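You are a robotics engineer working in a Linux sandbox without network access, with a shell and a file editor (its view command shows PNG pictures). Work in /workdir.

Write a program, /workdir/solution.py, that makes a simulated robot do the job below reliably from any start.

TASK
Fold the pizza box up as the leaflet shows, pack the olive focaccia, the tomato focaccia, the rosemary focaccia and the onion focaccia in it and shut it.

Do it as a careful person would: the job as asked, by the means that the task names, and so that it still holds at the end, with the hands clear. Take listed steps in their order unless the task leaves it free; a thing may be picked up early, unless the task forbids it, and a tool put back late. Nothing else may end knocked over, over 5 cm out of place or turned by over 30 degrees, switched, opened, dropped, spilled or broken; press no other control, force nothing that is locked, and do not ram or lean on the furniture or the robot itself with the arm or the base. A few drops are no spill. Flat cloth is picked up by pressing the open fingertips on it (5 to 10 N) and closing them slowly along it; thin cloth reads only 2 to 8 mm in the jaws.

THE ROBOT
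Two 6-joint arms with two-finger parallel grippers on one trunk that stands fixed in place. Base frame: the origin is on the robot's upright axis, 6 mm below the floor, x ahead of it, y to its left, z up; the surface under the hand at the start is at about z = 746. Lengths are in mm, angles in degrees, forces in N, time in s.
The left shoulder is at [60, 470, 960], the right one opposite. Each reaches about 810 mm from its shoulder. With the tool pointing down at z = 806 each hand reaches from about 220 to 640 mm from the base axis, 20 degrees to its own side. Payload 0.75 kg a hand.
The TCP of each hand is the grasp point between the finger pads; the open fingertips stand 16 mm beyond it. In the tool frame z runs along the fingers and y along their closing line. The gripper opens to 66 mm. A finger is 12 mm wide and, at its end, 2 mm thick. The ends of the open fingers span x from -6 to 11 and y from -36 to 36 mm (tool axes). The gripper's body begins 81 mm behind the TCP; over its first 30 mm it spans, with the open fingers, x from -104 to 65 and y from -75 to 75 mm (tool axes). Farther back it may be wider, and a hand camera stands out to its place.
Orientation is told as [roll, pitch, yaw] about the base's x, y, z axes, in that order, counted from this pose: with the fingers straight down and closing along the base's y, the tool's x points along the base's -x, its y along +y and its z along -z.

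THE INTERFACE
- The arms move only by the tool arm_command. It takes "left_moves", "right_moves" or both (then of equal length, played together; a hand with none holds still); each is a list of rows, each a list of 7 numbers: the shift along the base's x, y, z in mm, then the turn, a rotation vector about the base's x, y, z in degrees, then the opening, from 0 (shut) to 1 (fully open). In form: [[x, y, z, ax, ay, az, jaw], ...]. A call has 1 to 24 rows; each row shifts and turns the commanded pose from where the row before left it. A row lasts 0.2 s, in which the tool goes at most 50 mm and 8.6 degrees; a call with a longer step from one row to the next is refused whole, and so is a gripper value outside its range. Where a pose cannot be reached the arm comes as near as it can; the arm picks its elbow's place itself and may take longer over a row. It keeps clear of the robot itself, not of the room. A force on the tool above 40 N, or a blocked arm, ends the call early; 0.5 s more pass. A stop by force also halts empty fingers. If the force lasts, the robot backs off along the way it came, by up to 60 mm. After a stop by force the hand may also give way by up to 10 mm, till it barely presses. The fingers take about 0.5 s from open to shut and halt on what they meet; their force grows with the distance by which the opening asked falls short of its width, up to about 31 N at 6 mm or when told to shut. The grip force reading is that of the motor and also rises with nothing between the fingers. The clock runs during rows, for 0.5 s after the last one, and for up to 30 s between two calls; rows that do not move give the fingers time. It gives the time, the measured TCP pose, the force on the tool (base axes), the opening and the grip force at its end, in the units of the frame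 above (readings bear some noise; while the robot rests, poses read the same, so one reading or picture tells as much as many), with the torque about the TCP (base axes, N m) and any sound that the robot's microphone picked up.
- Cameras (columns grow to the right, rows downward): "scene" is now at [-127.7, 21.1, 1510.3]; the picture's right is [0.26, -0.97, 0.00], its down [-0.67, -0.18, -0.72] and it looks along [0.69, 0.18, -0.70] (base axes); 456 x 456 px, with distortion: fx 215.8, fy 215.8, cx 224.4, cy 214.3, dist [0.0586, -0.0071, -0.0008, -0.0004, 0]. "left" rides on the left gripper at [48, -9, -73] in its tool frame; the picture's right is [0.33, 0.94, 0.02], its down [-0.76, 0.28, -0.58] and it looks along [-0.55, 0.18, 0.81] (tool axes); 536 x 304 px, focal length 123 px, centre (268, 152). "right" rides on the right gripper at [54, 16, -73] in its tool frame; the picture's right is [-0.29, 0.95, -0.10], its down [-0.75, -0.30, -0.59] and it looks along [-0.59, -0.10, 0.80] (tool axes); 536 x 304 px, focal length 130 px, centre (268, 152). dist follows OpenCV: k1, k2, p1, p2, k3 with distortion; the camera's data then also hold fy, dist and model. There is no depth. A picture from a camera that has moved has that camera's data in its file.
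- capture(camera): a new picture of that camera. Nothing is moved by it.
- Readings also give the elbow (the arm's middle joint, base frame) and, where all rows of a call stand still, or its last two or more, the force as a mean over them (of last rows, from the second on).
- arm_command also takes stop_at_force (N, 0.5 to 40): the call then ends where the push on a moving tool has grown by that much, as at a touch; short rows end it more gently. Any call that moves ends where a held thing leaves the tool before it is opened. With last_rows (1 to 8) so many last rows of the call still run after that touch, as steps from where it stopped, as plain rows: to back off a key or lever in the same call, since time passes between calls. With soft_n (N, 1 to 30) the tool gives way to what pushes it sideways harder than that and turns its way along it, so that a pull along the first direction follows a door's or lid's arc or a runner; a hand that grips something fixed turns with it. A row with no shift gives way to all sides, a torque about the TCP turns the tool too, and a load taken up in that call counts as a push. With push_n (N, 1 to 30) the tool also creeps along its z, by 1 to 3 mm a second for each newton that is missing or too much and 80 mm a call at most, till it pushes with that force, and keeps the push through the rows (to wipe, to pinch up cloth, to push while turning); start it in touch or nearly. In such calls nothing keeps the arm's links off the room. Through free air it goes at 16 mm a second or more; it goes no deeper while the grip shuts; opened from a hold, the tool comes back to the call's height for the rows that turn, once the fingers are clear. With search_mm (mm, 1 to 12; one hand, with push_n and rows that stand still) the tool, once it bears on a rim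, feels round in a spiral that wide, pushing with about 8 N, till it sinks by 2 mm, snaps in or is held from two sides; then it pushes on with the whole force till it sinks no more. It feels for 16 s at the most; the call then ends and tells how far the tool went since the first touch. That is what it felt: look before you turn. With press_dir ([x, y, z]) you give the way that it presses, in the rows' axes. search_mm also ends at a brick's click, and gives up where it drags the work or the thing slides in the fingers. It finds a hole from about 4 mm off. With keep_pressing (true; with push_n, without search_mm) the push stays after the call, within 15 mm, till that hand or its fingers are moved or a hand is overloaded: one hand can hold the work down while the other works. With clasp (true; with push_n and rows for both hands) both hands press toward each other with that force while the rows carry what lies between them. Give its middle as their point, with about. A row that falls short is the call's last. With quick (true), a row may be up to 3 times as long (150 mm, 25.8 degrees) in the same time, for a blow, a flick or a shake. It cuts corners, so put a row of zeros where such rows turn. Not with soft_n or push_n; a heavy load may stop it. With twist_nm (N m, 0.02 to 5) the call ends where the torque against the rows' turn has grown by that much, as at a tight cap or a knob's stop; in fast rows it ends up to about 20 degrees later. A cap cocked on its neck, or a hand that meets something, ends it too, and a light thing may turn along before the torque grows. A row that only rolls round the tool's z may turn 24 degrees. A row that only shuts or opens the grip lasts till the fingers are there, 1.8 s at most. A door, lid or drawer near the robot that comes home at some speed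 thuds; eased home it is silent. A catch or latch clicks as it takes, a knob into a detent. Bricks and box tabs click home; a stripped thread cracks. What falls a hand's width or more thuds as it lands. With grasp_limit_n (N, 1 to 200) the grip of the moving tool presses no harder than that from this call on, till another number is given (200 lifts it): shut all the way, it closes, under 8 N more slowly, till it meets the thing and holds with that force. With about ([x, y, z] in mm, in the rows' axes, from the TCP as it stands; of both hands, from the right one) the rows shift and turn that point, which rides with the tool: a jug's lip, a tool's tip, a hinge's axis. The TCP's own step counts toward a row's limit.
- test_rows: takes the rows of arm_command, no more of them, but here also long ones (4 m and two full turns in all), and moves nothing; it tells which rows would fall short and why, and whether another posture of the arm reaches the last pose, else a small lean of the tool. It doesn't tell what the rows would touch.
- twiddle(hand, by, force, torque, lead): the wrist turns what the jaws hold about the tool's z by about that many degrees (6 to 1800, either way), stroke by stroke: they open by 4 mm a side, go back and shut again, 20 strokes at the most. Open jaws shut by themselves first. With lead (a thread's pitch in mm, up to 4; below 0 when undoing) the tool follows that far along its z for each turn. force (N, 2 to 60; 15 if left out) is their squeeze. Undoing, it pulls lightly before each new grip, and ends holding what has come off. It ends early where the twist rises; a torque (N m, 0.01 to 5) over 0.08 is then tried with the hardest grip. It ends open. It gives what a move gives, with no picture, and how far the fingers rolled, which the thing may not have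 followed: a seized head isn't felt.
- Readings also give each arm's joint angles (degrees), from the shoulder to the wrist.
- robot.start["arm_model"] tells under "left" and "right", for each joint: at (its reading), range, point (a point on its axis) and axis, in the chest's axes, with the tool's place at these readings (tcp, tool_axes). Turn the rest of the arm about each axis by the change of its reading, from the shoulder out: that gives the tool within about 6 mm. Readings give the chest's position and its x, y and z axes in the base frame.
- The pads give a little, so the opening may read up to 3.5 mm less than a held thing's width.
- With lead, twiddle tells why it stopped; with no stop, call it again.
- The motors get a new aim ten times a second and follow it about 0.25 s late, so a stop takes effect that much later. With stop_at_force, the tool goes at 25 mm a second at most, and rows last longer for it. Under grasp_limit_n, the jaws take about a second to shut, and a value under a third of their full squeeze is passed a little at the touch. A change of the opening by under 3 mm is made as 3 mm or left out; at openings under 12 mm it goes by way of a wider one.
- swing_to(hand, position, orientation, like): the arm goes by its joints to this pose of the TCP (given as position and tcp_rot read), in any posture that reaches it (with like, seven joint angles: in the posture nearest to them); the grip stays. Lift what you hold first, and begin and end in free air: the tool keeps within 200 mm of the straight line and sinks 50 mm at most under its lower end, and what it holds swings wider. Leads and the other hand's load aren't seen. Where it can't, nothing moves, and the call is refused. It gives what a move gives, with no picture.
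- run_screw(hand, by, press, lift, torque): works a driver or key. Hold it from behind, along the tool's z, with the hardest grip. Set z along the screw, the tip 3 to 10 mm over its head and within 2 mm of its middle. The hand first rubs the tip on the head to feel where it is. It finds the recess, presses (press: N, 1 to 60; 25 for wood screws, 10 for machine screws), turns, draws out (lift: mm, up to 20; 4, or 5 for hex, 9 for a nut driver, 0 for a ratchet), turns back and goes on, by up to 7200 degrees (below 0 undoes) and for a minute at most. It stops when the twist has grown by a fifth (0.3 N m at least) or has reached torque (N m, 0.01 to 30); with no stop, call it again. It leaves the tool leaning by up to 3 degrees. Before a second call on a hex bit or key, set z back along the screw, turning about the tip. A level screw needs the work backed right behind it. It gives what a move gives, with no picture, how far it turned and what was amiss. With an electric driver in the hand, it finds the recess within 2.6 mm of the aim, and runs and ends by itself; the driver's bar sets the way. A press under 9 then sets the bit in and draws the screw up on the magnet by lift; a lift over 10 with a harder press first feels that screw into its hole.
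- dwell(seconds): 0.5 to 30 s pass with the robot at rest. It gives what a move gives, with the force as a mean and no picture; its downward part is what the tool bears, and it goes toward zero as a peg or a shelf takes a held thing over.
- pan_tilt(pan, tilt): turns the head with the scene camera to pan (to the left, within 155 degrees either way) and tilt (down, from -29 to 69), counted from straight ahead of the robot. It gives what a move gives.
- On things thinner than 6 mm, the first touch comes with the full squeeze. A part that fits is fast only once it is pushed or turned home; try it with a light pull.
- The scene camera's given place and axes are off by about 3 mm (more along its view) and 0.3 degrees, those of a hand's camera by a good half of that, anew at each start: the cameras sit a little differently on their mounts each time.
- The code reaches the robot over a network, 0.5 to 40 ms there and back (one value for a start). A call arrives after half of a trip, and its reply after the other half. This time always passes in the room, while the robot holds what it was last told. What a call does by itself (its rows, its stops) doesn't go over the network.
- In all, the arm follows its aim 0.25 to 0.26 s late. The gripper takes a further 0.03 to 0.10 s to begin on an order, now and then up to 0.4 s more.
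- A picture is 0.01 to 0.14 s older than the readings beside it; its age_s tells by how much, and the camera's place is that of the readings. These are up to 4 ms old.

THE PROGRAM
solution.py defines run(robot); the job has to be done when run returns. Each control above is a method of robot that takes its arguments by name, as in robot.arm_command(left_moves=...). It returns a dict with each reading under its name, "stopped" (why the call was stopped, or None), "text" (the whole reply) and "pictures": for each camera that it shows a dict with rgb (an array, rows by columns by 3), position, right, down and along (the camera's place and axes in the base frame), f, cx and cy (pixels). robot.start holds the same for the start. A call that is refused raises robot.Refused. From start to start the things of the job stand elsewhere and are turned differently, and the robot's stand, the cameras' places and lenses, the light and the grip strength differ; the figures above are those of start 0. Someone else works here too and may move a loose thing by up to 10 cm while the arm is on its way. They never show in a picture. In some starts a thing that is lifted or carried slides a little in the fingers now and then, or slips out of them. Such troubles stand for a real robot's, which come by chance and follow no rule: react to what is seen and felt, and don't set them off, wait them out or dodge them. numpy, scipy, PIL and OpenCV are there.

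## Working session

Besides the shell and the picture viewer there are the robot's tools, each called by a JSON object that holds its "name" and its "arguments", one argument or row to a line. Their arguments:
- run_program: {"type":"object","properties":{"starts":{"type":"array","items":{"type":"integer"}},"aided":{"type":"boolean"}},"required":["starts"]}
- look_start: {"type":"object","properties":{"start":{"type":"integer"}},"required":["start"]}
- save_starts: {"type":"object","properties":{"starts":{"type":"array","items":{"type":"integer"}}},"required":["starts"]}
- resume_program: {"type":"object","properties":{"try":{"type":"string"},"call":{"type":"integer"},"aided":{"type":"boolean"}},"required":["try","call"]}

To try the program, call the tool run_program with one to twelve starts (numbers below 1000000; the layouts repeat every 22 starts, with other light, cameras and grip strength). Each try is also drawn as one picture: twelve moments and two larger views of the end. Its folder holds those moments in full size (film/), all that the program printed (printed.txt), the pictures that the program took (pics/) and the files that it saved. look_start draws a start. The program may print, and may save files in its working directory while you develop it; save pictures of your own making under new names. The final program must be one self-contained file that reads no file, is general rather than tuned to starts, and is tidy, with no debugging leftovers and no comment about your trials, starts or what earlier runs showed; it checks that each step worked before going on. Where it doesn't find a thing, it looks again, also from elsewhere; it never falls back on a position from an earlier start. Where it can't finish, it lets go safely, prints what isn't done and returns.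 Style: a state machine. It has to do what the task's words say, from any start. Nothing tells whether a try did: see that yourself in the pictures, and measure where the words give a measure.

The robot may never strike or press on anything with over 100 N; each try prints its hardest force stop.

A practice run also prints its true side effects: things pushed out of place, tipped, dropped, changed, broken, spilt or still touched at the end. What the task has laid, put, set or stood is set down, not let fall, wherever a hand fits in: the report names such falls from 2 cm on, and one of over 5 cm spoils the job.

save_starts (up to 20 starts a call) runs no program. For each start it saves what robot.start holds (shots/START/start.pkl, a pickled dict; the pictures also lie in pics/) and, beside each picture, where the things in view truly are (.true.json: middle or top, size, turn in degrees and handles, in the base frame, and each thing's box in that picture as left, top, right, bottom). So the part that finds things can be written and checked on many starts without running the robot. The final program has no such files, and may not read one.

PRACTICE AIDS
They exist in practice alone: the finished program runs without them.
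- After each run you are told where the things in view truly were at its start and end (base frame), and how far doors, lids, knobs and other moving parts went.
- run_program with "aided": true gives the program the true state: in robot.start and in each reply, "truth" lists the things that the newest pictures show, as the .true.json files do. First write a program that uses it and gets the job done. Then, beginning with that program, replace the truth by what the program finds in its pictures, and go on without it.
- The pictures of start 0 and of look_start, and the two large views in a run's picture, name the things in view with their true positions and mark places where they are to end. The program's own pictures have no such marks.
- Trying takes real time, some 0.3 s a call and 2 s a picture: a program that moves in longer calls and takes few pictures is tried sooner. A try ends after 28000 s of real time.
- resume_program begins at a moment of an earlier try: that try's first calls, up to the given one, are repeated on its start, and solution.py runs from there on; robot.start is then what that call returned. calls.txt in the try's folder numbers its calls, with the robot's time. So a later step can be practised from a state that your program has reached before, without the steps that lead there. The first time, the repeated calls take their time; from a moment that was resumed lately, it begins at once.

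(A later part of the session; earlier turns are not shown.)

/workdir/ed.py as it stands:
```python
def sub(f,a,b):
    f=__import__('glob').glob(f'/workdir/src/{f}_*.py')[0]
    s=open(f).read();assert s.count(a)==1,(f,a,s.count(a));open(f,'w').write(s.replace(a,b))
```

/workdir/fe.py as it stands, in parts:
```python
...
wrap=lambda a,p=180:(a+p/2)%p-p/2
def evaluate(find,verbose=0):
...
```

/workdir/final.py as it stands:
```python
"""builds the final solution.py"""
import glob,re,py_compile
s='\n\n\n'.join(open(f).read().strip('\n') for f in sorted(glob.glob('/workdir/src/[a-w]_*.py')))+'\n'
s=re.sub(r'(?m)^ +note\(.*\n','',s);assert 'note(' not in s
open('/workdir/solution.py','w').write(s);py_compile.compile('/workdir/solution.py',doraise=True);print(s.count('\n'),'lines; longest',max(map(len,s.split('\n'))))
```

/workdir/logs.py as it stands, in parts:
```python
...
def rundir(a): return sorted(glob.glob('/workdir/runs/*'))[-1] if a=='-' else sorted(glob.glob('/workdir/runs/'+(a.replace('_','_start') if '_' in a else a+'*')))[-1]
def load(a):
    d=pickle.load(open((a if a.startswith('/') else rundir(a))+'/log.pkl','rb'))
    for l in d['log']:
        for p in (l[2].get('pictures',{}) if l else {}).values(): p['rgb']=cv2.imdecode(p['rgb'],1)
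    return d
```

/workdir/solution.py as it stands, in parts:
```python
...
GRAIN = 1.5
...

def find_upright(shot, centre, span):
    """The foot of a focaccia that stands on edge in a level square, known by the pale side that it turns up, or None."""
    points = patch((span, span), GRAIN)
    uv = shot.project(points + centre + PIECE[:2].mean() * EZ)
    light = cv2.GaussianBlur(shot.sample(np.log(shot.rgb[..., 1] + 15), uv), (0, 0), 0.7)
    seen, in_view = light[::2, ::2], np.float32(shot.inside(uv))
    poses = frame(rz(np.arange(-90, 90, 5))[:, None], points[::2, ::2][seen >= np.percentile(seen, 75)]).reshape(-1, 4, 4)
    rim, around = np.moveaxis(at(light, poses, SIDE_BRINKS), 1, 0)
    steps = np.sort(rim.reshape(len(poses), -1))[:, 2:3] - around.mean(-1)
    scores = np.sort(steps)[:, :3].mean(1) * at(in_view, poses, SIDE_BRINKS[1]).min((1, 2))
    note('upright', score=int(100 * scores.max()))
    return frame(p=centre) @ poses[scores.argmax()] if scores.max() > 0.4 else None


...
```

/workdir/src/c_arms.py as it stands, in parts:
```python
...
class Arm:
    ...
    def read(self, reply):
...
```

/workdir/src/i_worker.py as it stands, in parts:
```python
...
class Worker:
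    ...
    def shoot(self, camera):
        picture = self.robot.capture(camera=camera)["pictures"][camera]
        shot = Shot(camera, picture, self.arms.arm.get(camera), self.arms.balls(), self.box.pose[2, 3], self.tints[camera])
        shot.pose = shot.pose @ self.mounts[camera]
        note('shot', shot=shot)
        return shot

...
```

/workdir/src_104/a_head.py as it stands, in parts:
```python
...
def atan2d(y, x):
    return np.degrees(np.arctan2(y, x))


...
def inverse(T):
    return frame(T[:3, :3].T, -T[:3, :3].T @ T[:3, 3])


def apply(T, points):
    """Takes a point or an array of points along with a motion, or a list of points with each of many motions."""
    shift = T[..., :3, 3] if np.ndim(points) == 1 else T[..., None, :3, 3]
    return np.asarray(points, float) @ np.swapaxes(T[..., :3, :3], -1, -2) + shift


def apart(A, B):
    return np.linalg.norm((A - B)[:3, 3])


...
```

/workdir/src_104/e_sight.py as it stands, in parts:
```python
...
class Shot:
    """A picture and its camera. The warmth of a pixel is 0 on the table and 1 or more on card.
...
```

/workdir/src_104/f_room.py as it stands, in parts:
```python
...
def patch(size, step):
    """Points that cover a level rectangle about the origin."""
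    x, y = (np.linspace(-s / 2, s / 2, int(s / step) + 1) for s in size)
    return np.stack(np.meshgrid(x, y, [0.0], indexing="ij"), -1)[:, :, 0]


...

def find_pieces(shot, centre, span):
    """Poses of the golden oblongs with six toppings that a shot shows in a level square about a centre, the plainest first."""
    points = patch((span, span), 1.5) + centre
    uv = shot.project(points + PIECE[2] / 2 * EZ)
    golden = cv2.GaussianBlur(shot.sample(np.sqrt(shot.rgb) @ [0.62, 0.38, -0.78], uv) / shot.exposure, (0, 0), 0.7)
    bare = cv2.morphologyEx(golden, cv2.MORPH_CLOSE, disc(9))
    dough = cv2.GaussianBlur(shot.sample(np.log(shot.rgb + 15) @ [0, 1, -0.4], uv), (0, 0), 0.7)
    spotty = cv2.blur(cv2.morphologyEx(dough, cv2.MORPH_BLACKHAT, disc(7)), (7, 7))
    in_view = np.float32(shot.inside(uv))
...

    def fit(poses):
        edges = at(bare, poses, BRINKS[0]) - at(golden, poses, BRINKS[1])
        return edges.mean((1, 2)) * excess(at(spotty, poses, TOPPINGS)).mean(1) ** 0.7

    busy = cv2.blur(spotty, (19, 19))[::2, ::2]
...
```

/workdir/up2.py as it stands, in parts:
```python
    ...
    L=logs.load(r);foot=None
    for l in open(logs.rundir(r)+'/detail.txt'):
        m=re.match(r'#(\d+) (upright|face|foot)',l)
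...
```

View /workdir/pics/m.png

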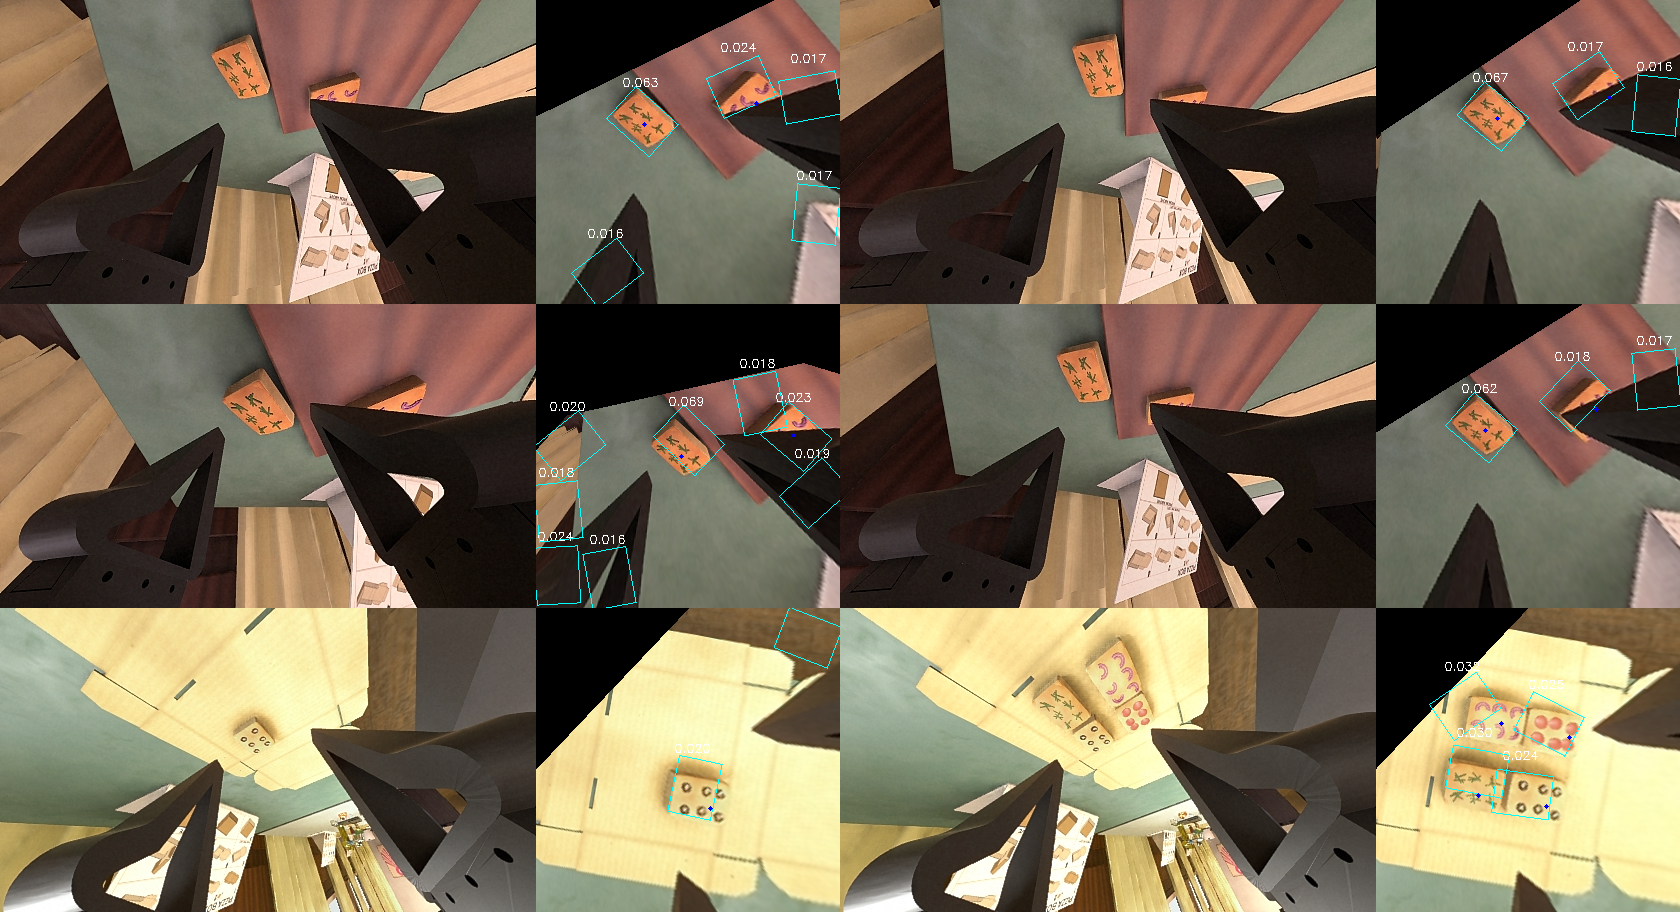

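```bash
cd /workdir && cat fv.py | head -20; cat > fs.py <<'E'
from fe import *
import fe,logs,inspect
base=open('/workdir/src/f_room.py').read();base=base[base.index('def find_pieces'):base.index('def find_upright')]
def variant(sizes):
    t=base.replace("def fit(poses):","def fit(poses):\n        return np.max([fit1(poses@np.diag([*s,1,1])) for s in %r],0)\n\n    def fit1(poses):"%(sizes,))
    g=dict(vars(fe));exec(t,g);return g['find_pieces']
L=logs.load('111');N=[int(l.split()[0][1:]) for l in open(logs.rundir('111')+'/detail.txt') if ' piece ro' in l][:9]
for sizes in ([(1,1)],[(1,1),(.88,.88)],[(1.08,1.08),(1,1),(.92,.92),(.84,.84)],[(1,1),(.88,.88),(.92,.76),(.76,.92)]):
    f=variant(sizes);print(sizes);evaluate(lambda s,c,sp:[(1,p) for p in f(s,c,sp)]);out=[]
    for n in N:
        o=L['shots'][n];s=Shot('right',L['log'][n-1][2]['pictures']['right'],None,np.zeros((0,4)),o['level'],[]);s.pose=o['pose'];F=o['food']['ro'][0]
        P=[p for p in f(s,np.r_[F[:2,3],o['level']+21],141) if apart(p,F)<32]
        E=inverse(F)@P[0];out.append((int(E[0,3]),int(E[1,3]),int(wrap(atan2d(E[1,0],E[0,0]),180))))
    print(out)
E
time python3 fs.py | grep -v '^ tp\|^ fp'
```

```text
import glob,pickle,sys
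exec(''.join(open(f).read() for f in sorted(glob.glob('/workdir/src/[a-h]_*.py'))))
from PIL import Image
D=pickle.load(open('/workdir/food2.pkl','rb'))
def shot_of(o):
    s=Shot('right',o['pic'],None,np.zeros((0,4)),o['level'],[]);s.pose=o['pose'];return s
def aim(o):
    s=shot_of(o);r=s.pose[:3,:3]@np.array([0,-.62,.78]);return s.pose[:3,3]+r*(o['level']+21-s.pose[2,3])/r[2]
if __name__=='__main__':
    ims=[]
    for i in eval('np.r_[%s]'%sys.argv[1]):
        o=D[i];im=o['pic']['rgb'][:170,150:400].copy()
        im=cv2.resize(im,None,fx=1.25,fy=1.25,interpolation=cv2.INTER_CUBIC)
        cv2.putText(im,f"{i} {o['run'][9:]} #{o['n']}",(3,12),0,.45,(255,255,0),1);ims.append(im)
    ims+=[ims[0]*0]*(-len(ims)%5)
    Image.fromarray(np.vstack([np.hstack(ims[i:i+5]) for i in range(0,len(ims),5)])).save('/workdir/pics/m.png')
Still running in the background as job /tmp/bash_jobs.1000/819f6e43a626 (pid 17164).
```

```bash
tail -n +17 /tmp/bash_jobs.1000/819f6e43a626/stdout | cut -c1-260; cat /tmp/bash_jobs.1000/819f6e43a626/stderr
```

```text
[(1, 1)]
n 430 miss [(60, 'to'), (64, 'to')] 
 err [[2.0, 3.8, 9.7], [1.3, 2.9, 7.4], [1.0, 2.5, 10.4]] [6, 292, 293]
[(4, 0, 0), (5, 3, 2), (6, -16, 0), (5, 0, 2), (7, 4, 0), (5, 0, 2), (12, -4, -17), (4, -1, 2), (5, 3, 0)]
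[(1, 1), (0.88, 0.88)]
n 430 miss [(60, 'to'), (64, 'to')] 
 err [[2.0, 3.9, 8.7], [1.3, 3.0, 7.4], [1.0, 2.3, 10.4]] [6, 292, 293]
[(5, -1, -2), (5, 2, -2), (4, -15, -3), (5, 0, -2), (7, 0, 0), (6, -1, 0), (8, -4, -21), (4, -2, 0), (5, 1, 0)]
[(1.08, 1.08), (1, 1), (0.92, 0.92), (0.84, 0.84)]
n 430 miss [(60, 'to'), (64, 'to')] 
 err [[2.0, 3.8, 8.7], [1.2, 2.9, 7.4], [1.0, 2.3, 5.9]] []
[(5, -1, -2), (5, 2, 0), (5, -15, -2), (5, 0, 0), (7, 0, 0), (5, -1, 0), (9, 0, 0), (4, -2, -2), (5, 1, 0)]
[(1, 1), (0.88, 0.88), (0.92, 0.76), (0.76, 0.92)]
n 430 miss [(60, 'to'), (64, 'to')] 
 err [[2.0, 3.9, 8.7], [1.3, 3.0, 7.4], [1.0, 2.3, 10.4]] [6, 292, 293]
[(5, 0, 0), (5, 2, -2), (4, -15, -3), (6, 0, 0), (8, 0, 0), (6, 0, 0), (9, 0, 0), (4, 0, 0), (5, 1, 0)]

real	11m12.156s
user	10m2.272s
sys	1m9.695s
```

```bash
cd /workdir && python3 - <<'E'
from ed import sub
sub('f',"        found.append(near[fit(near).argmax()])\n","        fits = [fit(near @ np.diag([size, size, 1, 1])) for size in (0.84, 0.92, 1, 1.08)]\n        found.append(near[np.max(fits, 0).argmax()])\n")
sub('f','''    cells = apply(poses, marks.reshape(-1, 3))[..., :2] / GRAIN + (len(image) - 1) / 2''','''    cells = apply(poses, marks.reshape(-1, 3))[..., :2] / GRAIN + (len(image) - 1) / 2''')
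sub('f','patch((16, 16), 1.5)','patch((16, 16), GRAIN)')
E
./mk.sh < standing.txt; sed -n '/def topping_side/,/def pack/p' src/j_skills.py
```

```text
    def topping_side(self, foot):
        """Looks at one face of a focaccia that stands on edge; returns the direction in which its topping faces."""
        middle = apply(foot, PIECE[1] / 2 * EZ)
        R, costs = attitudes("right", middle)
        views = viewing_pose(middle, R, 200)
        slants = unit(apply(views, CAMERA) - middle) @ foot[:3, 1]
        best = (costs + self.crowding("right", views, 1, self.box.balls()) + 80 * excess(0.6 - abs(slants))).argmin()
        self.travel("right", views[best], 1, below=30)
        face = foot @ frame(rx(-90 * np.sign(slants[best])), PIECE[1] / 2 * EZ)
        return face[:3, 2] if is_topped(self.shoot("right"), face) else -face[:3, 2]

    def tip_over(self, foot):
        """Nudges a focaccia that stands on edge with a rising stroke, so that it comes to lie with its topping up."""
        out, spot = self.topping_side(foot), apply(foot, 36 * EZ)
        if self.room.inland[cell_of(spot - 55 * out)] < 0:
            raise Trouble("a focaccia stands too near the table's edge to be tipped over")
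        R, costs = attitudes("right", spot)
        strokes = np.stack([tip_at(spot + distance * (out - 0.36 * EZ), R) for distance in (29, -22)], 1)
        start, end = strokes[(costs + effort(self.room, "right", strokes, 0) + 40 * excess(R[..., 2] @ out)).argmin()]
        self.travel("right", raised(start, 60), 0, below=30)
        self.arms.reach("right", start, speed=12)
        self.arms.move("right", end, speed=3)
        self.arms.move("right", raised(end, 50))

    def lay_flat(self, spots):
        """Looks at the spots for a focaccia that stands on edge and tips it over; tells whether there was one."""
        for spot in spots:
            foot = self.upright_under(spot, 270)
            foot = foot if foot is None else self.upright_under(foot[:3, 3], 120)
            if foot is not None:
                note('foot', foot=foot)
                self.tip_over(foot)
                return True
        return False

    def next_piece(self):
        """The pose of the focaccia beside the box whose kind is next in turn, or None if none is found."""
        wanted, spots = list(HUES.values())[min(len(self.filled), len(HUES) - 1):], self.room.search_spots()
        pieces = self.gather(len(wanted), spots)
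        for _ in range(3):
            if len(pieces) >= len(wanted) or not self.lay_flat(spots):
                break
            pieces = self.gather(len(wanted), spots)
        if not pieces:
            return None
        note(f'hues {[(100*p.hue).astype(int).tolist() for p in pieces]}')
        return pieces[linear_sum_assignment(cdist(wanted, [piece.hue for piece in pieces], "sqeuclidean"))[1][0]].pose

    def pack(self, _):
```

{"name": "resume_program", "arguments": {
  "try": "106_start231",
  "call": 118,
  "aided": true
}}

```text
start 231: the program ran to its end; ended at 736 s after 232 calls; force stops 0; side effects: none; picture: runs/114_start231/film.png
truly, at the start (base frame, mm): pizza box middle [361.0, 65.0, 736.0], turned -27.0 degrees; olive focaccia middle [307.0, -293.0, 757.0], turned -59.0 degrees; pizza box inside top [362.0, 67.0, 738.0], turned -27.0 degrees; tomato focaccia middle [380.0, -208.0, 757.0], turned 85.0 degrees; rosemary focaccia middle [394.0, -362.0, 757.0], turned -89.0 degrees; onion focaccia middle [435.0, -300.0, 757.0], turned 178.0 degrees; pizza box front wall middle [314.0, -30.0, 736.0], turned to -0.0 degrees (shut 90.0, open 0.0); pizza box wall top middle [302.0, -54.0, 736.0], turned to -0.0 degrees (shut 90.0, open 0.0); pizza box right side middle [474.0, 9.0, 736.0], turned to 0.0 degrees (shut 90.0, open 0.0); pizza box inner wall middle [290.0, -78.0, 736.0], turned to 0.0 degrees (shut 90.0, open 0.0); pizza box right front ear middle [426.0, -87.0, 736.0], turned to -0.0 degrees (shut 90.0, open 0.0); pizza box left side middle [249.0, 121.0, 736.0], turned to 0.0 degrees (shut 90.0, open 0.0); pizza box back wall middle [408.0, 160.0, 736.0], turned to -0.0 degrees (shut 90.0, open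 0.0); serving board middle [382.0, -288.0, 741.0], turned -140.0 degrees; pizza box right back ear middle [520.0, 103.0, 736.0], turned to 0.0 degrees (shut 90.0, open 0.0); pizza box left back ear middle [296.0, 215.0, 736.0], turned to 0.0 degrees (shut 90.0, open 0.0)
truly, at the end (base frame, mm): pizza box middle [361.0, 65.0, 736.0], turned -27.0 degrees; olive focaccia middle [412.0, 87.0, 747.0], turned 61.0 degrees; pizza box inside top [362.0, 67.0, 738.0], turned -27.0 degrees; tomato focaccia middle [345.0, 117.0, 747.0], turned -117.0 degrees; rosemary focaccia middle [383.0, 28.0, 747.0], turned -115.0 degrees; onion focaccia middle [314.0, 56.0, 747.0], turned -115.0 degrees; pizza box front wall middle [314.0, -30.0, 736.0], turned to 0.0 degrees (shut 90.0, open 0.0); pizza box wall top middle [302.0, -54.0, 736.0], turned to -0.0 degrees (shut 90.0, open 0.0); pizza box inner wall middle [290.0, -78.0, 736.0], turned to -0.0 degrees (shut 90.0, open 0.0); pizza box left side middle [249.0, 121.0, 736.0], turned to 0.0 degrees (shut 90.0, open 0.0); pizza box right side middle [474.0, 9.0, 736.0], turned to 0.0 degrees (shut 90.0, open 0.0); pizza box right front ear middle [426.0, -87.0, 736.0], turned to 0.0 degrees (shut 90.0, open 0.0); pizza box back wall middle [408.0, 160.0, 736.0], turned to 0.0 degrees (shut 90.0, open 0.0); pizza box left back ear middle [296.0, 215.0, 736.0], turned to 0.0 degrees (shut 90.0, open 0.0); pizza box right back ear middle [520.0, 103.0, 736.0], turned to 0.0 degrees (shut 90.0, open 0.0); pizza box left lid wing middle [351.0, 304.0, 736.0], turned to 0.0 degrees (shut 90.0, open 0.0)
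truly, parts that move: pizza box front wall turns from 90 (shut) to 0 (open) degrees: -0 at the start, -0 to -0 on the way, 0 at the end; pizza box wall top turns from 90 (shut) to 0 (open) degrees: -0 at the start, -0 to -0 on the way, -0 at the end; pizza box right side turns from 90 (shut) to 0 (open) degrees: 0 at the start, 0 to 0 on the way, 0 at the end; pizza box inner wall turns from 90 (shut) to 0 (open) degrees: 0 at the start, 0 to 0 on the way, -0 at the end; pizza box right front ear turns from 90 (shut) to 0 (open) degrees: -0 at the start, -0 to -0 on the way, 0 at the end; pizza box left side turns from 90 (shut) to 0 (open) degrees: 0 at the start, 0 to 0 on the way, 0 at the end; pizza box back wall turns from 90 (shut) to 0 (open) degrees: -0 at the start, -0 to -0 on the way, 0 at the end; pizza box right back ear turns from 90 (shut) to 0 (open) degrees: 0 at the start, 0 to 0 on the way, 0 at the end
#48 CAL off[-6 4 2] L[1 -0 0 -3 2 2] R[0 -0 0 1 -1 0] 0.50
#54 PACKED 0/0 0 [361 65]y-26
#80 tipped ro tilt18 [434.0, -397.0, 752.0]
#112 tipped ol tilt0 [302.0, -254.0, 757.0]
#139 PACKED 1/1 0 ol[36 42 11]-3 [361 65]y-26
#165 PACKED 2/2 0 ol[36 42 11]-3 to[-38 39 11]-1 [361 65]y-26
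#189 PACKED 3/3 0 ol[36 42 11]-3 to[-38 39 11]-1 ro[36 -23 11]1 [361 65]y-26
TROUBLE the focaccia is not between the fingers
#211 PACKED 3/3 0 ol[36 42 11]-3 to[-38 39 11]-1 ro[36 -23 11]1 [361 65]y-26
#232 PACKED 4/4 0 ol[36 42 11]-3 to[-38 39 11]-1 ro[36 -23 11]1 on[-38 -29 11]1 [361 65]y-26
```

```bash
cd /workdir && python3 final.py; cp solution.py final_115.py; rm -rf src_115; cp -r src src_115; wc -l solution.py; grep -n -E "note\(|pickle|open\(|truth" solution.py; python3 -m pyflakes solution.py 2>&1 | head
```

```text
2035 lines; longest 148
2035 solution.py
python3.13: No module named pyflakes
```

{"name": "run_program", "arguments": {
  "starts": [139,140,141,142,143,144,145,146,147,148,149,150]
}}

```text
start 139: the program ran to its end; ended at 1360 s after 672 calls; force stops 0; side effects: none; picture: runs/115_start139/film.png
truly, at the start (base frame, mm): pizza box middle [338.0, 206.0, 749.0], turned 5.0 degrees; olive focaccia middle [453.0, -164.0, 770.0], turned 16.0 degrees; pizza box inside top [338.0, 208.0, 751.0], turned 5.0 degrees; tomato focaccia middle [343.0, -134.0, 770.0], turned -170.0 degrees; rosemary focaccia middle [369.0, -199.0, 770.0], turned 128.0 degrees; onion focaccia middle [427.0, -94.0, 770.0], turned 176.0 degrees; serving board middle [403.0, -130.0, 753.0], turned 109.0 degrees; pizza box front wall middle [347.0, 100.0, 749.0], turned to -0.0 degrees (shut 90.0, open 0.0); pizza box wall top middle [349.0, 73.0, 749.0], turned to -0.0 degrees (shut 90.0, open 0.0); pizza box inner wall middle [351.0, 46.0, 749.0], turned to -0.0 degrees (shut 90.0, open 0.0); pizza box left side middle [213.0, 196.0, 749.0], turned to 0.0 degrees (shut 90.0, open 0.0); pizza box left front ear middle [222.0, 89.0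, 749.0], turned to -0.0 degrees (shut 90.0, open 0.0); pizza box back wall middle [330.0, 311.0, 749.0], turned to -0.0 degrees (shut 90.0, open 0.0); pizza box right side middle [464.0, 216.0, 749.0], turned to 0.0 degrees (shut 90.0, open 0.0); pizza box right front ear middle [472.0, 109.0, 749.0], turned to -0.0 degrees (shut 90.0, open 0.0); pizza box left back ear middle [205.0, 301.0, 749.0], turned to 0.0 degrees (shut 90.0, open 0.0)
truly, at the end (base frame, mm): pizza box middle [378.0, 185.0, 749.0], turned -1.0 degrees; pizza box wall top middle [376.0, 106.0, 797.0], turned to 87.0 degrees (shut 90.0, open 0.0); pizza box lid flap middle [376.0, 114.0, 781.0], turned to 88.2 degrees (shut 90.0, open 0.0); pizza box front wall middle [376.0, 103.0, 773.0], turned to 89.4 degrees (shut 90.0, open 0.0); pizza box inner wall middle [376.0, 110.0, 774.0], turned to 92.1 degrees (shut 90.0, open 0.0); pizza box left lid wing middle [284.0, 190.0, 781.0], turned to 99.4 degrees (shut 90.0, open 0.0); pizza box lid middle [378.0, 192.0, 799.0], turned to 91.3 degrees (shut 90.0, open 0.0); pizza box left side middle [276.0, 186.0, 773.0], turned to 89.6 degrees (shut 90.0, open 0.0); pizza box left back ear middle [304.0, 263.0, 773.0], turned to 91.5 degrees (shut 90.0, open 0.0); pizza box back wall middle [379.0, 267.0, 773.0], turned to 87.5 degrees (shut 90.0, open 0.0); pizza box right side middle [479.0, 183.0, 773.0], turned to 89.6 degrees (shut 90.0, open 0.0); serving board middle [403.0, -130.0, 753.0], turned 109.0 degrees
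truly, parts that move: pizza box front wall turns from 90 (shut) to 0 (open) degrees: -0 at the start, -0.1 to 90.5 on the way, 89.4 at the end; pizza box wall top turns from 90 (shut) to 0 (open) degrees: -0 at the start, -0 to 111 on the way, 87 at the end; pizza box inner wall turns from 90 (shut) to 0 (open) degrees: -0 at the start, -0 to 109.5 on the way, 92.1 at the end; pizza box left side turns from 90 (shut) to 0 (open) degrees: 0 at the start, 0 to 148.8 on the way, 89.6 at the end; pizza box left front ear turns from 90 (shut) to 0 (open) degrees: -0 at the start, -29.3 to 143.5 on the way, 89.6 at the end; pizza box back wall turns from 90 (shut) to 0 (open) degrees: -0 at the start, -1.6 to 90.7 on the way, 87.5 at the end; pizza box right side turns from 90 (shut) to 0 (open) degrees: 0 at the start, 0 to 142.5 on the way, 89.6 at the end; pizza box right front ear turns from 90 (shut) to 0 (open) degrees: -0 at the start, -13.1 to 145.6 on the way, 89.6 at the end
The box is folded, holds the four focaccias and is shut.

start 140: the program ran to its end; ended at 1230 s after 621 calls; force stops 0; side effects: none; picture: runs/115_start140/film.png
truly, at the start (base frame, mm): pizza box middle [287.0, 71.0, 738.0], turned -10.0 degrees; olive focaccia middle [463.0, -203.0, 759.0], turned 144.0 degrees; pizza box inside top [287.0, 72.0, 740.0], turned -10.0 degrees; tomato focaccia middle [510.0, -279.0, 759.0], turned -14.0 degrees; rosemary focaccia middle [401.0, -313.0, 759.0], turned 91.0 degrees; onion focaccia middle [384.0, -228.0, 759.0], turned 156.0 degrees; pizza box right side middle [411.0, 49.0, 738.0], turned to 0.0 degrees (shut 90.0, open 0.0); pizza box front wall middle [269.0, -34.0, 738.0], turned to -0.0 degrees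 (shut 90.0, open 0.0); pizza box right front ear middle [392.0, -57.0, 738.0], turned to -0.0 degrees (shut 90.0, open 0.0); pizza box back wall middle [305.0, 175.0, 738.0], turned to -0.0 degrees (shut 90.0, open 0.0); pizza box right back ear middle [429.0, 153.0, 738.0], turned to 0.0 degrees (shut 90.0, open 0.0); pizza box wall top middle [264.0, -61.0, 738.0], turned to -0.0 degrees (shut 90.0, open 0.0); serving board middle [439.0, -249.0, 743.0], turned -63.0 degrees; pizza box inner wall middle [260.0, -87.0, 738.0], turned to -0.0 degrees (shut 90.0, open 0.0); pizza box lid middle [322.0, 274.0, 738.0], turned to 0.0 degrees (shut 90.0, open 0.0); pizza box right lid wing middle [437.0, 257.0, 738.0], turned to 0.0 degrees (shut 90.0, open 0.0)
truly, at the end (base frame, mm): pizza box wall top middle [389.0, -66.0, 786.0], turned to 91.4 degrees (shut 90.0, open 0.0); pizza box lid flap middle [389.0, -58.0, 766.0], turned to 86.9 degrees (shut 90.0, open 0.0); pizza box front wall middle [389.0, -69.0, 763.0], turned to 89.4 degrees (shut 90.0, open 0.0); pizza box inner wall middle [389.0, -62.0, 763.0], turned to 87.7 degrees (shut 90.0, open 0.0); pizza box left lid wing middle [297.0, 18.0, 768.0], turned to 100.1 degrees (shut 90.0, open 0.0); pizza box lid middle [391.0, 20.0, 786.0], turned to 92.7 degrees (shut 90.0, open 0.0); pizza box left side middle [289.0, 14.0, 763.0], turned to 91.0 degrees (shut 90.0, open 0.0); pizza box back wall middle [392.0, 95.0, 763.0], turned to 87.5 degrees (shut 90.0, open 0.0); serving board middle [439.0, -249.0, 743.0], turned -63.0 degrees; pizza box right side middle [492.0, 11.0, 763.0], turned to 89.6 degrees (shut 90.0, open 0.0); leaflet middle [700.0, 72.0, 870.0], turned -89.0 degrees
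truly, parts that move: pizza box right side turns from 90 (shut) to 0 (open) degrees: 0 at the start, 0 to 144.2 on the way, 89.6 at the end; pizza box front wall turns from 90 (shut) to 0 (open) degrees: -0 at the start, -0 to 91.4 on the way, 89.4 at the end; pizza box right front ear turns from 90 (shut) to 0 (open) degrees: -0 at the start, -17.4 to 148.6 on the way, 89.6 at the end; pizza box back wall turns from 90 (shut) to 0 (open) degrees: -0 at the start, -1.5 to 90.6 on the way, 87.5 at the end; pizza box right back ear turns from 90 (shut) to 0 (open) degrees: 0 at the start, -17.7 to 162.7 on the way, 90.3 at the end; pizza box wall top turns from 90 (shut) to 0 (open) degrees: -0 at the start, -0 to 119.2 on the way, 91.4 at the end; pizza box inner wall turns from 90 (shut) to 0 (open) degrees: -0 at the start, -0 to 110.1 on the way, 87.7 at the end; pizza box lid turns from 90 (shut) to 0 (open) degrees: 0 at the start, -5.7 to 92.7 on the way, 92.7 at the end
The box is folded, holds the four focaccias and is shut.

start 141: the program ran to its end; ended at 1231 s after 650 calls; force stops 0; side effects: none; picture: runs/115_start141/film.png
truly, at the start (base frame, mm): pizza box middle [368.0, 198.0, 735.0], turned 10.0 degrees; olive focaccia middle [498.0, -159.0, 755.0], turned -115.0 degrees; pizza box inside top [368.0, 200.0, 736.0], turned 10.0 degrees; tomato focaccia middle [626.0, -181.0, 755.0], turned -114.0 degrees; rosemary focaccia middle [579.0, -102.0, 755.0], turned -40.0 degrees; onion focaccia middle [555.0, -225.0, 755.0], turned 64.0 degrees; pizza box front wall middle [387.0, 94.0, 735.0], turned to -0.0 degrees (shut 90.0, open 0.0); pizza box wall top middle [392.0, 67.0, 735.0], turned to -0.0 degrees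 (shut 90.0, open 0.0); pizza box left front ear middle [264.0, 70.0, 735.0], turned to -0.0 degrees (shut 90.0, open 0.0); pizza box left side middle [245.0, 176.0, 735.0], turned to 0.0 degrees (shut 90.0, open 0.0); pizza box inner wall middle [397.0, 41.0, 735.0], turned to -0.0 degrees (shut 90.0, open 0.0); pizza box right front ear middle [511.0, 115.0, 735.0], turned to -0.0 degrees (shut 90.0, open 0.0); pizza box back wall middle [350.0, 302.0, 735.0], turned to -0.0 degrees (shut 90.0, open 0.0); pizza box right side middle [492.0, 220.0, 735.0], turned to 0.0 degrees (shut 90.0, open 0.0); pizza box left back ear middle [226.0, 279.0, 735.0], turned to 0.0 degrees (shut 90.0, open 0.0); pizza box right back ear middle [473.0, 324.0, 735.0], turned to 0.0 degrees (shut 90.0, open 0.0)
truly, at the end (base frame, mm): pizza box inside top [385.0, 6.0, 736.0], turned -2.0 degrees; pizza box wall top middle [383.0, -74.0, 783.0], turned to 89.2 degrees (shut 90.0, open 0.0); pizza box front wall middle [383.0, -77.0, 759.0], turned to 89.4 degrees (shut 90.0, open 0.0); pizza box inner wall middle [383.0, -70.0, 759.0], turned to 89.9 degrees (shut 90.0, open 0.0); pizza box lid flap middle [383.0, -66.0, 757.0], turned to 86.8 degrees (shut 90.0, open 0.0); pizza box lid middle [385.0, 10.0, 780.0], turned to 93.2 degrees (shut 90.0, open 0.0); pizza box left lid wing middle [291.0, 11.0, 761.0], turned to 99.8 degrees (shut 90.0, open 0.0); pizza box left side middle [284.0, 7.0, 759.0], turned to 91.4 degrees (shut 90.0, open 0.0); pizza box back wall middle [388.0, 86.0, 759.0], turned to 89.2 degrees (shut 90.0, open 0.0); pizza box right side middle [487.0, 2.0, 759.0], turned to 89.5 degrees (shut 90.0, open 0.0); serving board middle [568.0, -170.0, 740.0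], turned 42.0 degrees
truly, parts that move: pizza box front wall turns from 90 (shut) to 0 (open) degrees: -0 at the start, -0 to 90.6 on the way, 89.4 at the end; pizza box wall top turns from 90 (shut) to 0 (open) degrees: -0 at the start, -0 to 116.3 on the way, 89.2 at the end; pizza box left front ear turns from 90 (shut) to 0 (open) degrees: -0 at the start, -29.1 to 152.9 on the way, 89.6 at the end; pizza box left side turns from 90 (shut) to 0 (open) degrees: 0 at the start, 0 to 148.8 on the way, 91.4 at the end; pizza box inner wall turns from 90 (shut) to 0 (open) degrees: -0 at the start, -0 to 109.1 on the way, 89.9 at the end; pizza box right front ear turns from 90 (shut) to 0 (open) degrees: -0 at the start, -13.8 to 147.3 on the way, 89.6 at the end; pizza box back wall turns from 90 (shut) to 0 (open) degrees: -0 at the start, -1.5 to 90.7 on the way, 89.2 at the end; pizza box right side turns from 90 (shut) to 0 (open) degrees: 0 at the start, 0 to 142.8 on the way, 89.5 at the end
The box is folded, holds the four focaccias and is shut.

start 142: the program ran to its end; ended at 1237 s after 632 calls; force stops 0; side effects: none; picture: runs/115_start142/film.png
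truly, at the start (base frame, mm): pizza box middle [379.0, 25.0, 741.0], turned 7.0 degrees; olive focaccia middle [634.0, -271.0, 763.0], turned -174.0 degrees; pizza box inside top [379.0, 27.0, 742.0], turned 7.0 degrees; tomato focaccia middle [567.0, -156.0, 763.0], turned 77.0 degrees; rosemary focaccia middle [542.0, -240.0, 763.0], turned -26.0 degrees; onion focaccia middle [657.0, -198.0, 763.0], turned -34.0 degrees; pizza box back wall middle [367.0, 130.0, 741.0], turned to -0.0 degrees (shut 90.0, open 0.0); pizza box left back ear middle [242.0, 115.0, 741.0], turned to 0.0 degrees (shut 90.0, open 0.0); pizza box left side middle [254.0, 10.0, 741.0], turned to 0.0 degrees (shut 90.0, open 0.0); pizza box lid middle [355.0, 230.0, 741.0], turned to 0.0 degrees (shut 90.0, open 0.0); pizza box inner wall middle [398.0, -134.0, 741.0], turned to -0.0 degrees (shut 90.0, open 0.0); pizza box right back ear middle [492.0, 144.0, 741.0], turned to 0.0 degrees (shut 90.0, open 0.0); pizza box right side middle [504.0, 40.0, 741.0], turned to 0.0 degrees (shut 90.0, open 0.0); pizza box front wall middle [391.0, -80.0, 741.0], turned to -0.0 degrees (shut 90.0, open 0.0); pizza box wall top middle [394.0, -107.0, 741.0], turned to -0.0 degrees (shut 90.0, open 0.0); pizza box left lid wing middle [240.0, 220.0, 741.0], turned to 0.0 degrees (shut 90.0, open 0.0)
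truly, at the end (base frame, mm): pizza box middle [396.0, 8.0, 741.0], turned -3.0 degrees; pizza box wall top middle [393.0, -71.0, 789.0], turned to 87.3 degrees (shut 90.0, open 0.0); pizza box lid flap middle [393.0, -62.0, 769.0], turned to 87.0 degrees (shut 90.0, open 0.0); pizza box front wall middle [392.0, -74.0, 765.0], turned to 89.4 degrees (shut 90.0, open 0.0); pizza box inner wall middle [393.0, -67.0, 766.0], turned to 91.8 degrees (shut 90.0, open 0.0); pizza box left lid wing middle [303.0, 16.0, 771.0], turned to 99.9 degrees (shut 90.0, open 0.0); pizza box lid middle [396.0, 15.0, 789.0], turned to 92.6 degrees (shut 90.0, open 0.0); pizza box left side middle [294.0, 12.0, 765.0], turned to 89.5 degrees (shut 90.0, open 0.0); pizza box left back ear middle [325.0, 90.0, 765.0], turned to 89.4 degrees (shut 90.0, open 0.0); pizza box back wall middle [400.0, 91.0, 765.0], turned to 87.4 degrees (shut 90.0, open 0.0); pizza box right side middle [498.0, 3.0, 765.0], turned to 89.5 degrees (shut 90.0, open 0.0); serving board middle [605.0, -211.0, 746.0], turned 84.0 degrees; leaflet middle [727.0, 154.0, 872.0], turned -86.0 degrees
truly, parts that move: pizza box back wall turns from 90 (shut) to 0 (open) degrees: -0 at the start, -1.5 to 90.6 on the way, 87.4 at the end; pizza box left back ear turns from 90 (shut) to 0 (open) degrees: 0 at the start, -21.8 to 164.4 on the way, 89.4 at the end; pizza box left side turns from 90 (shut) to 0 (open) degrees: 0 at the start, 0 to 145.8 on the way, 89.5 at the end; pizza box lid turns from 90 (shut) to 0 (open) degrees: 0 at the start, -3 to 92.6 on the way, 92.6 at the end; pizza box inner wall turns from 90 (shut) to 0 (open) degrees: -0 at the start, -0 to 109.1 on the way, 91.8 at the end; pizza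 box right back ear turns from 90 (shut) to 0 (open) degrees: 0 at the start, -11.2 to 158.9 on the way, 89.4 at the end; pizza box right side turns from 90 (shut) to 0 (open) degrees: 0 at the start, 0 to 141.4 on the way, 89.5 at the end; pizza box front wall turns from 90 (shut) to 0 (open) degrees: -0 at the start, -0 to 91.6 on the way, 89.4 at the end
The box is folded, holds the four focaccias and is shut.

start 143: the program ran to its end; ended at 1322 s after 676 calls; force stops 0; side effects: none; picture: runs/115_start143/film.png
truly, at the start (base frame, mm): pizza box middle [361.0, 65.0, 736.0], turned -27.0 degrees; olive focaccia middle [307.0, -293.0, 757.0], turned -59.0 degrees; pizza box inside top [362.0, 67.0, 738.0], turned -27.0 degrees; tomato focaccia middle [380.0, -208.0, 757.0], turned 85.0 degrees; rosemary focaccia middle [394.0, -362.0, 757.0], turned -89.0 degrees; onion focaccia middle [435.0, -300.0, 757.0], turned 178.0 degrees; pizza box front wall middle [314.0, -30.0, 736.0], turned to -0.0 degrees (shut 90.0, open 0.0); pizza box wall top middle [302.0, -54.0, 736.0], turned to -0.0 degrees (shut 90.0, open 0.0); pizza box inner wall middle [290.0, -78.0, 736.0], turned to 0.0 degrees (shut 90.0, open 0.0); pizza box left front ear middle [201.0, 25.0, 736.0], turned to -0.0 degrees (shut 90.0, open 0.0); pizza box right front ear middle [426.0, -87.0, 736.0], turned to -0.0 degrees (shut 90.0, open 0.0); pizza box left side middle [249.0, 121.0, 736.0], turned to 0.0 degrees (shut 90.0, open 0.0); pizza box right side middle [474.0, 9.0, 736.0], turned to 0.0 degrees (shut 90.0, open 0.0); pizza box back wall middle [408.0, 160.0, 736.0], turned to -0.0 degrees (shut 90.0, open 0.0); pizza box left back ear middle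 [296.0, 215.0, 736.0], turned to 0.0 degrees (shut 90.0, open 0.0); serving board middle [382.0, -288.0, 741.0], turned -140.0 degrees
truly, at the end (base frame, mm): pizza box inside top [391.0, 10.0, 738.0], turned -2.0 degrees; pizza box wall top middle [389.0, -70.0, 784.0], turned to 87.4 degrees (shut 90.0, open 0.0); pizza box front wall middle [389.0, -74.0, 760.0], turned to 89.4 degrees (shut 90.0, open 0.0); pizza box inner wall middle [389.0, -67.0, 761.0], turned to 91.7 degrees (shut 90.0, open 0.0); pizza box lid flap middle [389.0, -62.0, 758.0], turned to 84.9 degrees (shut 90.0, open 0.0); pizza box lid middle [391.0, 15.0, 781.0], turned to 94.8 degrees (shut 90.0, open 0.0); pizza box left side middle [290.0, 11.0, 760.0], turned to 91.5 degrees (shut 90.0, open 0.0); pizza box left lid wing middle [298.0, 16.0, 762.0], turned to 100.3 degrees (shut 90.0, open 0.0); pizza box back wall middle [394.0, 91.0, 760.0], turned to 87.7 degrees (shut 90.0, open 0.0); serving board middle [382.0, -288.0, 741.0], turned -140.0 degrees; pizza box right side middle [493.0, 5.0, 760.0], turned to 89.6 degrees (shut 90.0, open 0.0); leaflet middle [679.0, -5.0, 867.0], turned -99.0 degrees
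truly, parts that move: pizza box front wall turns from 90 (shut) to 0 (open) degrees: -0 at the start, -0 to 90.9 on the way, 89.4 at the end; pizza box wall top turns from 90 (shut) to 0 (open) degrees: -0 at the start, -0 to 117 on the way, 87.4 at the end; pizza box inner wall turns from 90 (shut) to 0 (open) degrees: 0 at the start, 0 to 107.1 on the way, 91.7 at the end; pizza box left front ear turns from 90 (shut) to 0 (open) degrees: -0 at the start, -28.1 to 150.8 on the way, 89.6 at the end; pizza box right front ear turns from 90 (shut) to 0 (open) degrees: -0 at the start, -11.5 to 148.5 on the way, 89.6 at the end; pizza box left side turns from 90 (shut) to 0 (open) degrees: 0 at the start, 0 to 148.5 on the way, 91.5 at the end; pizza box right side turns from 90 (shut) to 0 (open) degrees: 0 at the start, 0 to 141.6 on the way, 89.6 at the end; pizza box back wall turns from 90 (shut) to 0 (open) degrees: -0 at the start, -1.6 to 90.7 on the way, 87.7 at the end
The box is folded, holds the four focaccias and is shut.

start 144: the program ran to its end; ended at 1469 s after 760 calls; force stops 0; side effects: none; picture: runs/115_start144/film.png
truly, at the start (base frame, mm): pizza box middle [434.0, 71.0, 747.0], turned -3.0 degrees; olive focaccia middle [382.0, -209.0, 769.0], turned -10.0 degrees; pizza box inside top [434.0, 73.0, 748.0], turned -3.0 degrees; tomato focaccia middle [407.0, -306.0, 769.0], turned -25.0 degrees; rosemary focaccia middle [499.0, -318.0, 769.0], turned 9.0 degrees; onion focaccia middle [491.0, -202.0, 769.0], turned 149.0 degrees; pizza box left front ear middle [302.0, -29.0, 747.0], turned to -0.0 degrees (shut 90.0, open 0.0); pizza box left side middle [309.0, 79.0, 747.0], turned to 0.0 degrees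 (shut 90.0, open 0.0); pizza box front wall middle [428.0, -34.0, 747.0], turned to -0.0 degrees (shut 90.0, open 0.0); pizza box wall top middle [426.0, -62.0, 747.0], turned to -0.0 degrees (shut 90.0, open 0.0); pizza box inner wall middle [425.0, -89.0, 747.0], turned to -0.0 degrees (shut 90.0, open 0.0); pizza box left back ear middle [315.0, 184.0, 747.0], turned to 0.0 degrees (shut 90.0, open 0.0); pizza box back wall middle [441.0, 177.0, 747.0], turned to -0.0 degrees (shut 90.0, open 0.0); pizza box right front ear middle [553.0, -44.0, 747.0], turned to -0.0 degrees (shut 90.0, open 0.0); pizza box right side middle [560.0, 64.0, 747.0], turned to 0.0 degrees (shut 90.0, open 0.0); pizza box left lid wing middle [332.0, 287.0, 747.0], turned to 0.0 degrees (shut 90.0, open 0.0)
truly, at the end (base frame, mm): pizza box inside top [383.0, 0.0, 748.0], turned -2.0 degrees; pizza box wall top middle [381.0, -81.0, 795.0], turned to 90.1 degrees (shut 90.0, open 0.0); pizza box front wall middle [381.0, -84.0, 771.0], turned to 89.4 degrees (shut 90.0, open 0.0); pizza box inner wall middle [381.0, -77.0, 771.0], turned to 89.0 degrees (shut 90.0, open 0.0); pizza box lid middle [384.0, 3.0, 791.0], turned to 92.7 degrees (shut 90.0, open 0.0); pizza box left lid wing middle [290.0, 4.0, 773.0], turned to 100.7 degrees (shut 90.0, open 0.0); pizza box left side middle [282.0, 1.0, 771.0], turned to 91.2 degrees (shut 90.0, open 0.0); pizza box back wall middle [386.0, 79.0, 771.0], turned to 89.8 degrees (shut 90.0, open 0.0); serving board middle [439.0, -271.0, 752.0], turned -179.0 degrees; pizza box right side middle [485.0, -5.0, 771.0], turned to 89.5 degrees (shut 90.0, open 0.0); leaflet middle [695.0, 122.0, 878.0], turned -87.0 degrees
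truly, parts that move: pizza box left front ear turns from 90 (shut) to 0 (open) degrees: -0 at the start, -21.7 to 153.9 on the way, 89.6 at the end; pizza box left side turns from 90 (shut) to 0 (open) degrees: 0 at the start, 0 to 145.9 on the way, 91.2 at the end; pizza box front wall turns from 90 (shut) to 0 (open) degrees: -0 at the start, -0 to 91.5 on the way, 89.4 at the end; pizza box wall top turns from 90 (shut) to 0 (open) degrees: -0 at the start, -0 to 120.3 on the way, 90.1 at the end; pizza box inner wall turns from 90 (shut) to 0 (open) degrees: -0 at the start, -0 to 109.2 on the way, 89 at the end; pizza box left back ear turns from 90 (shut) to 0 (open) degrees: 0 at the start, -21.9 to 169.2 on the way, 89.6 at the end; pizza box back wall turns from 90 (shut) to 0 (open) degrees: -0 at the start, -1.5 to 90.7 on the way, 89.8 at the end; pizza box right front ear turns from 90 (shut) to 0 (open) degrees: -0 at the start, -11.9 to 147.3 on the way, 89.6 at the end
Starting over with raising the near side because the finger slipped off the near side.
Starting over with raising the near side because the finger slipped off the near side.
Starting over with creasing the front wall because stopped in row 7 (left hand): the held thing left the tool; the commanded pose is now the measured one.
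The box is folded, holds the four focaccias and is shut.

start 145: the program ran to its end; ended at 1517 s after 775 calls; force stops 0; side effects: none; picture: runs/115_start145/film.png
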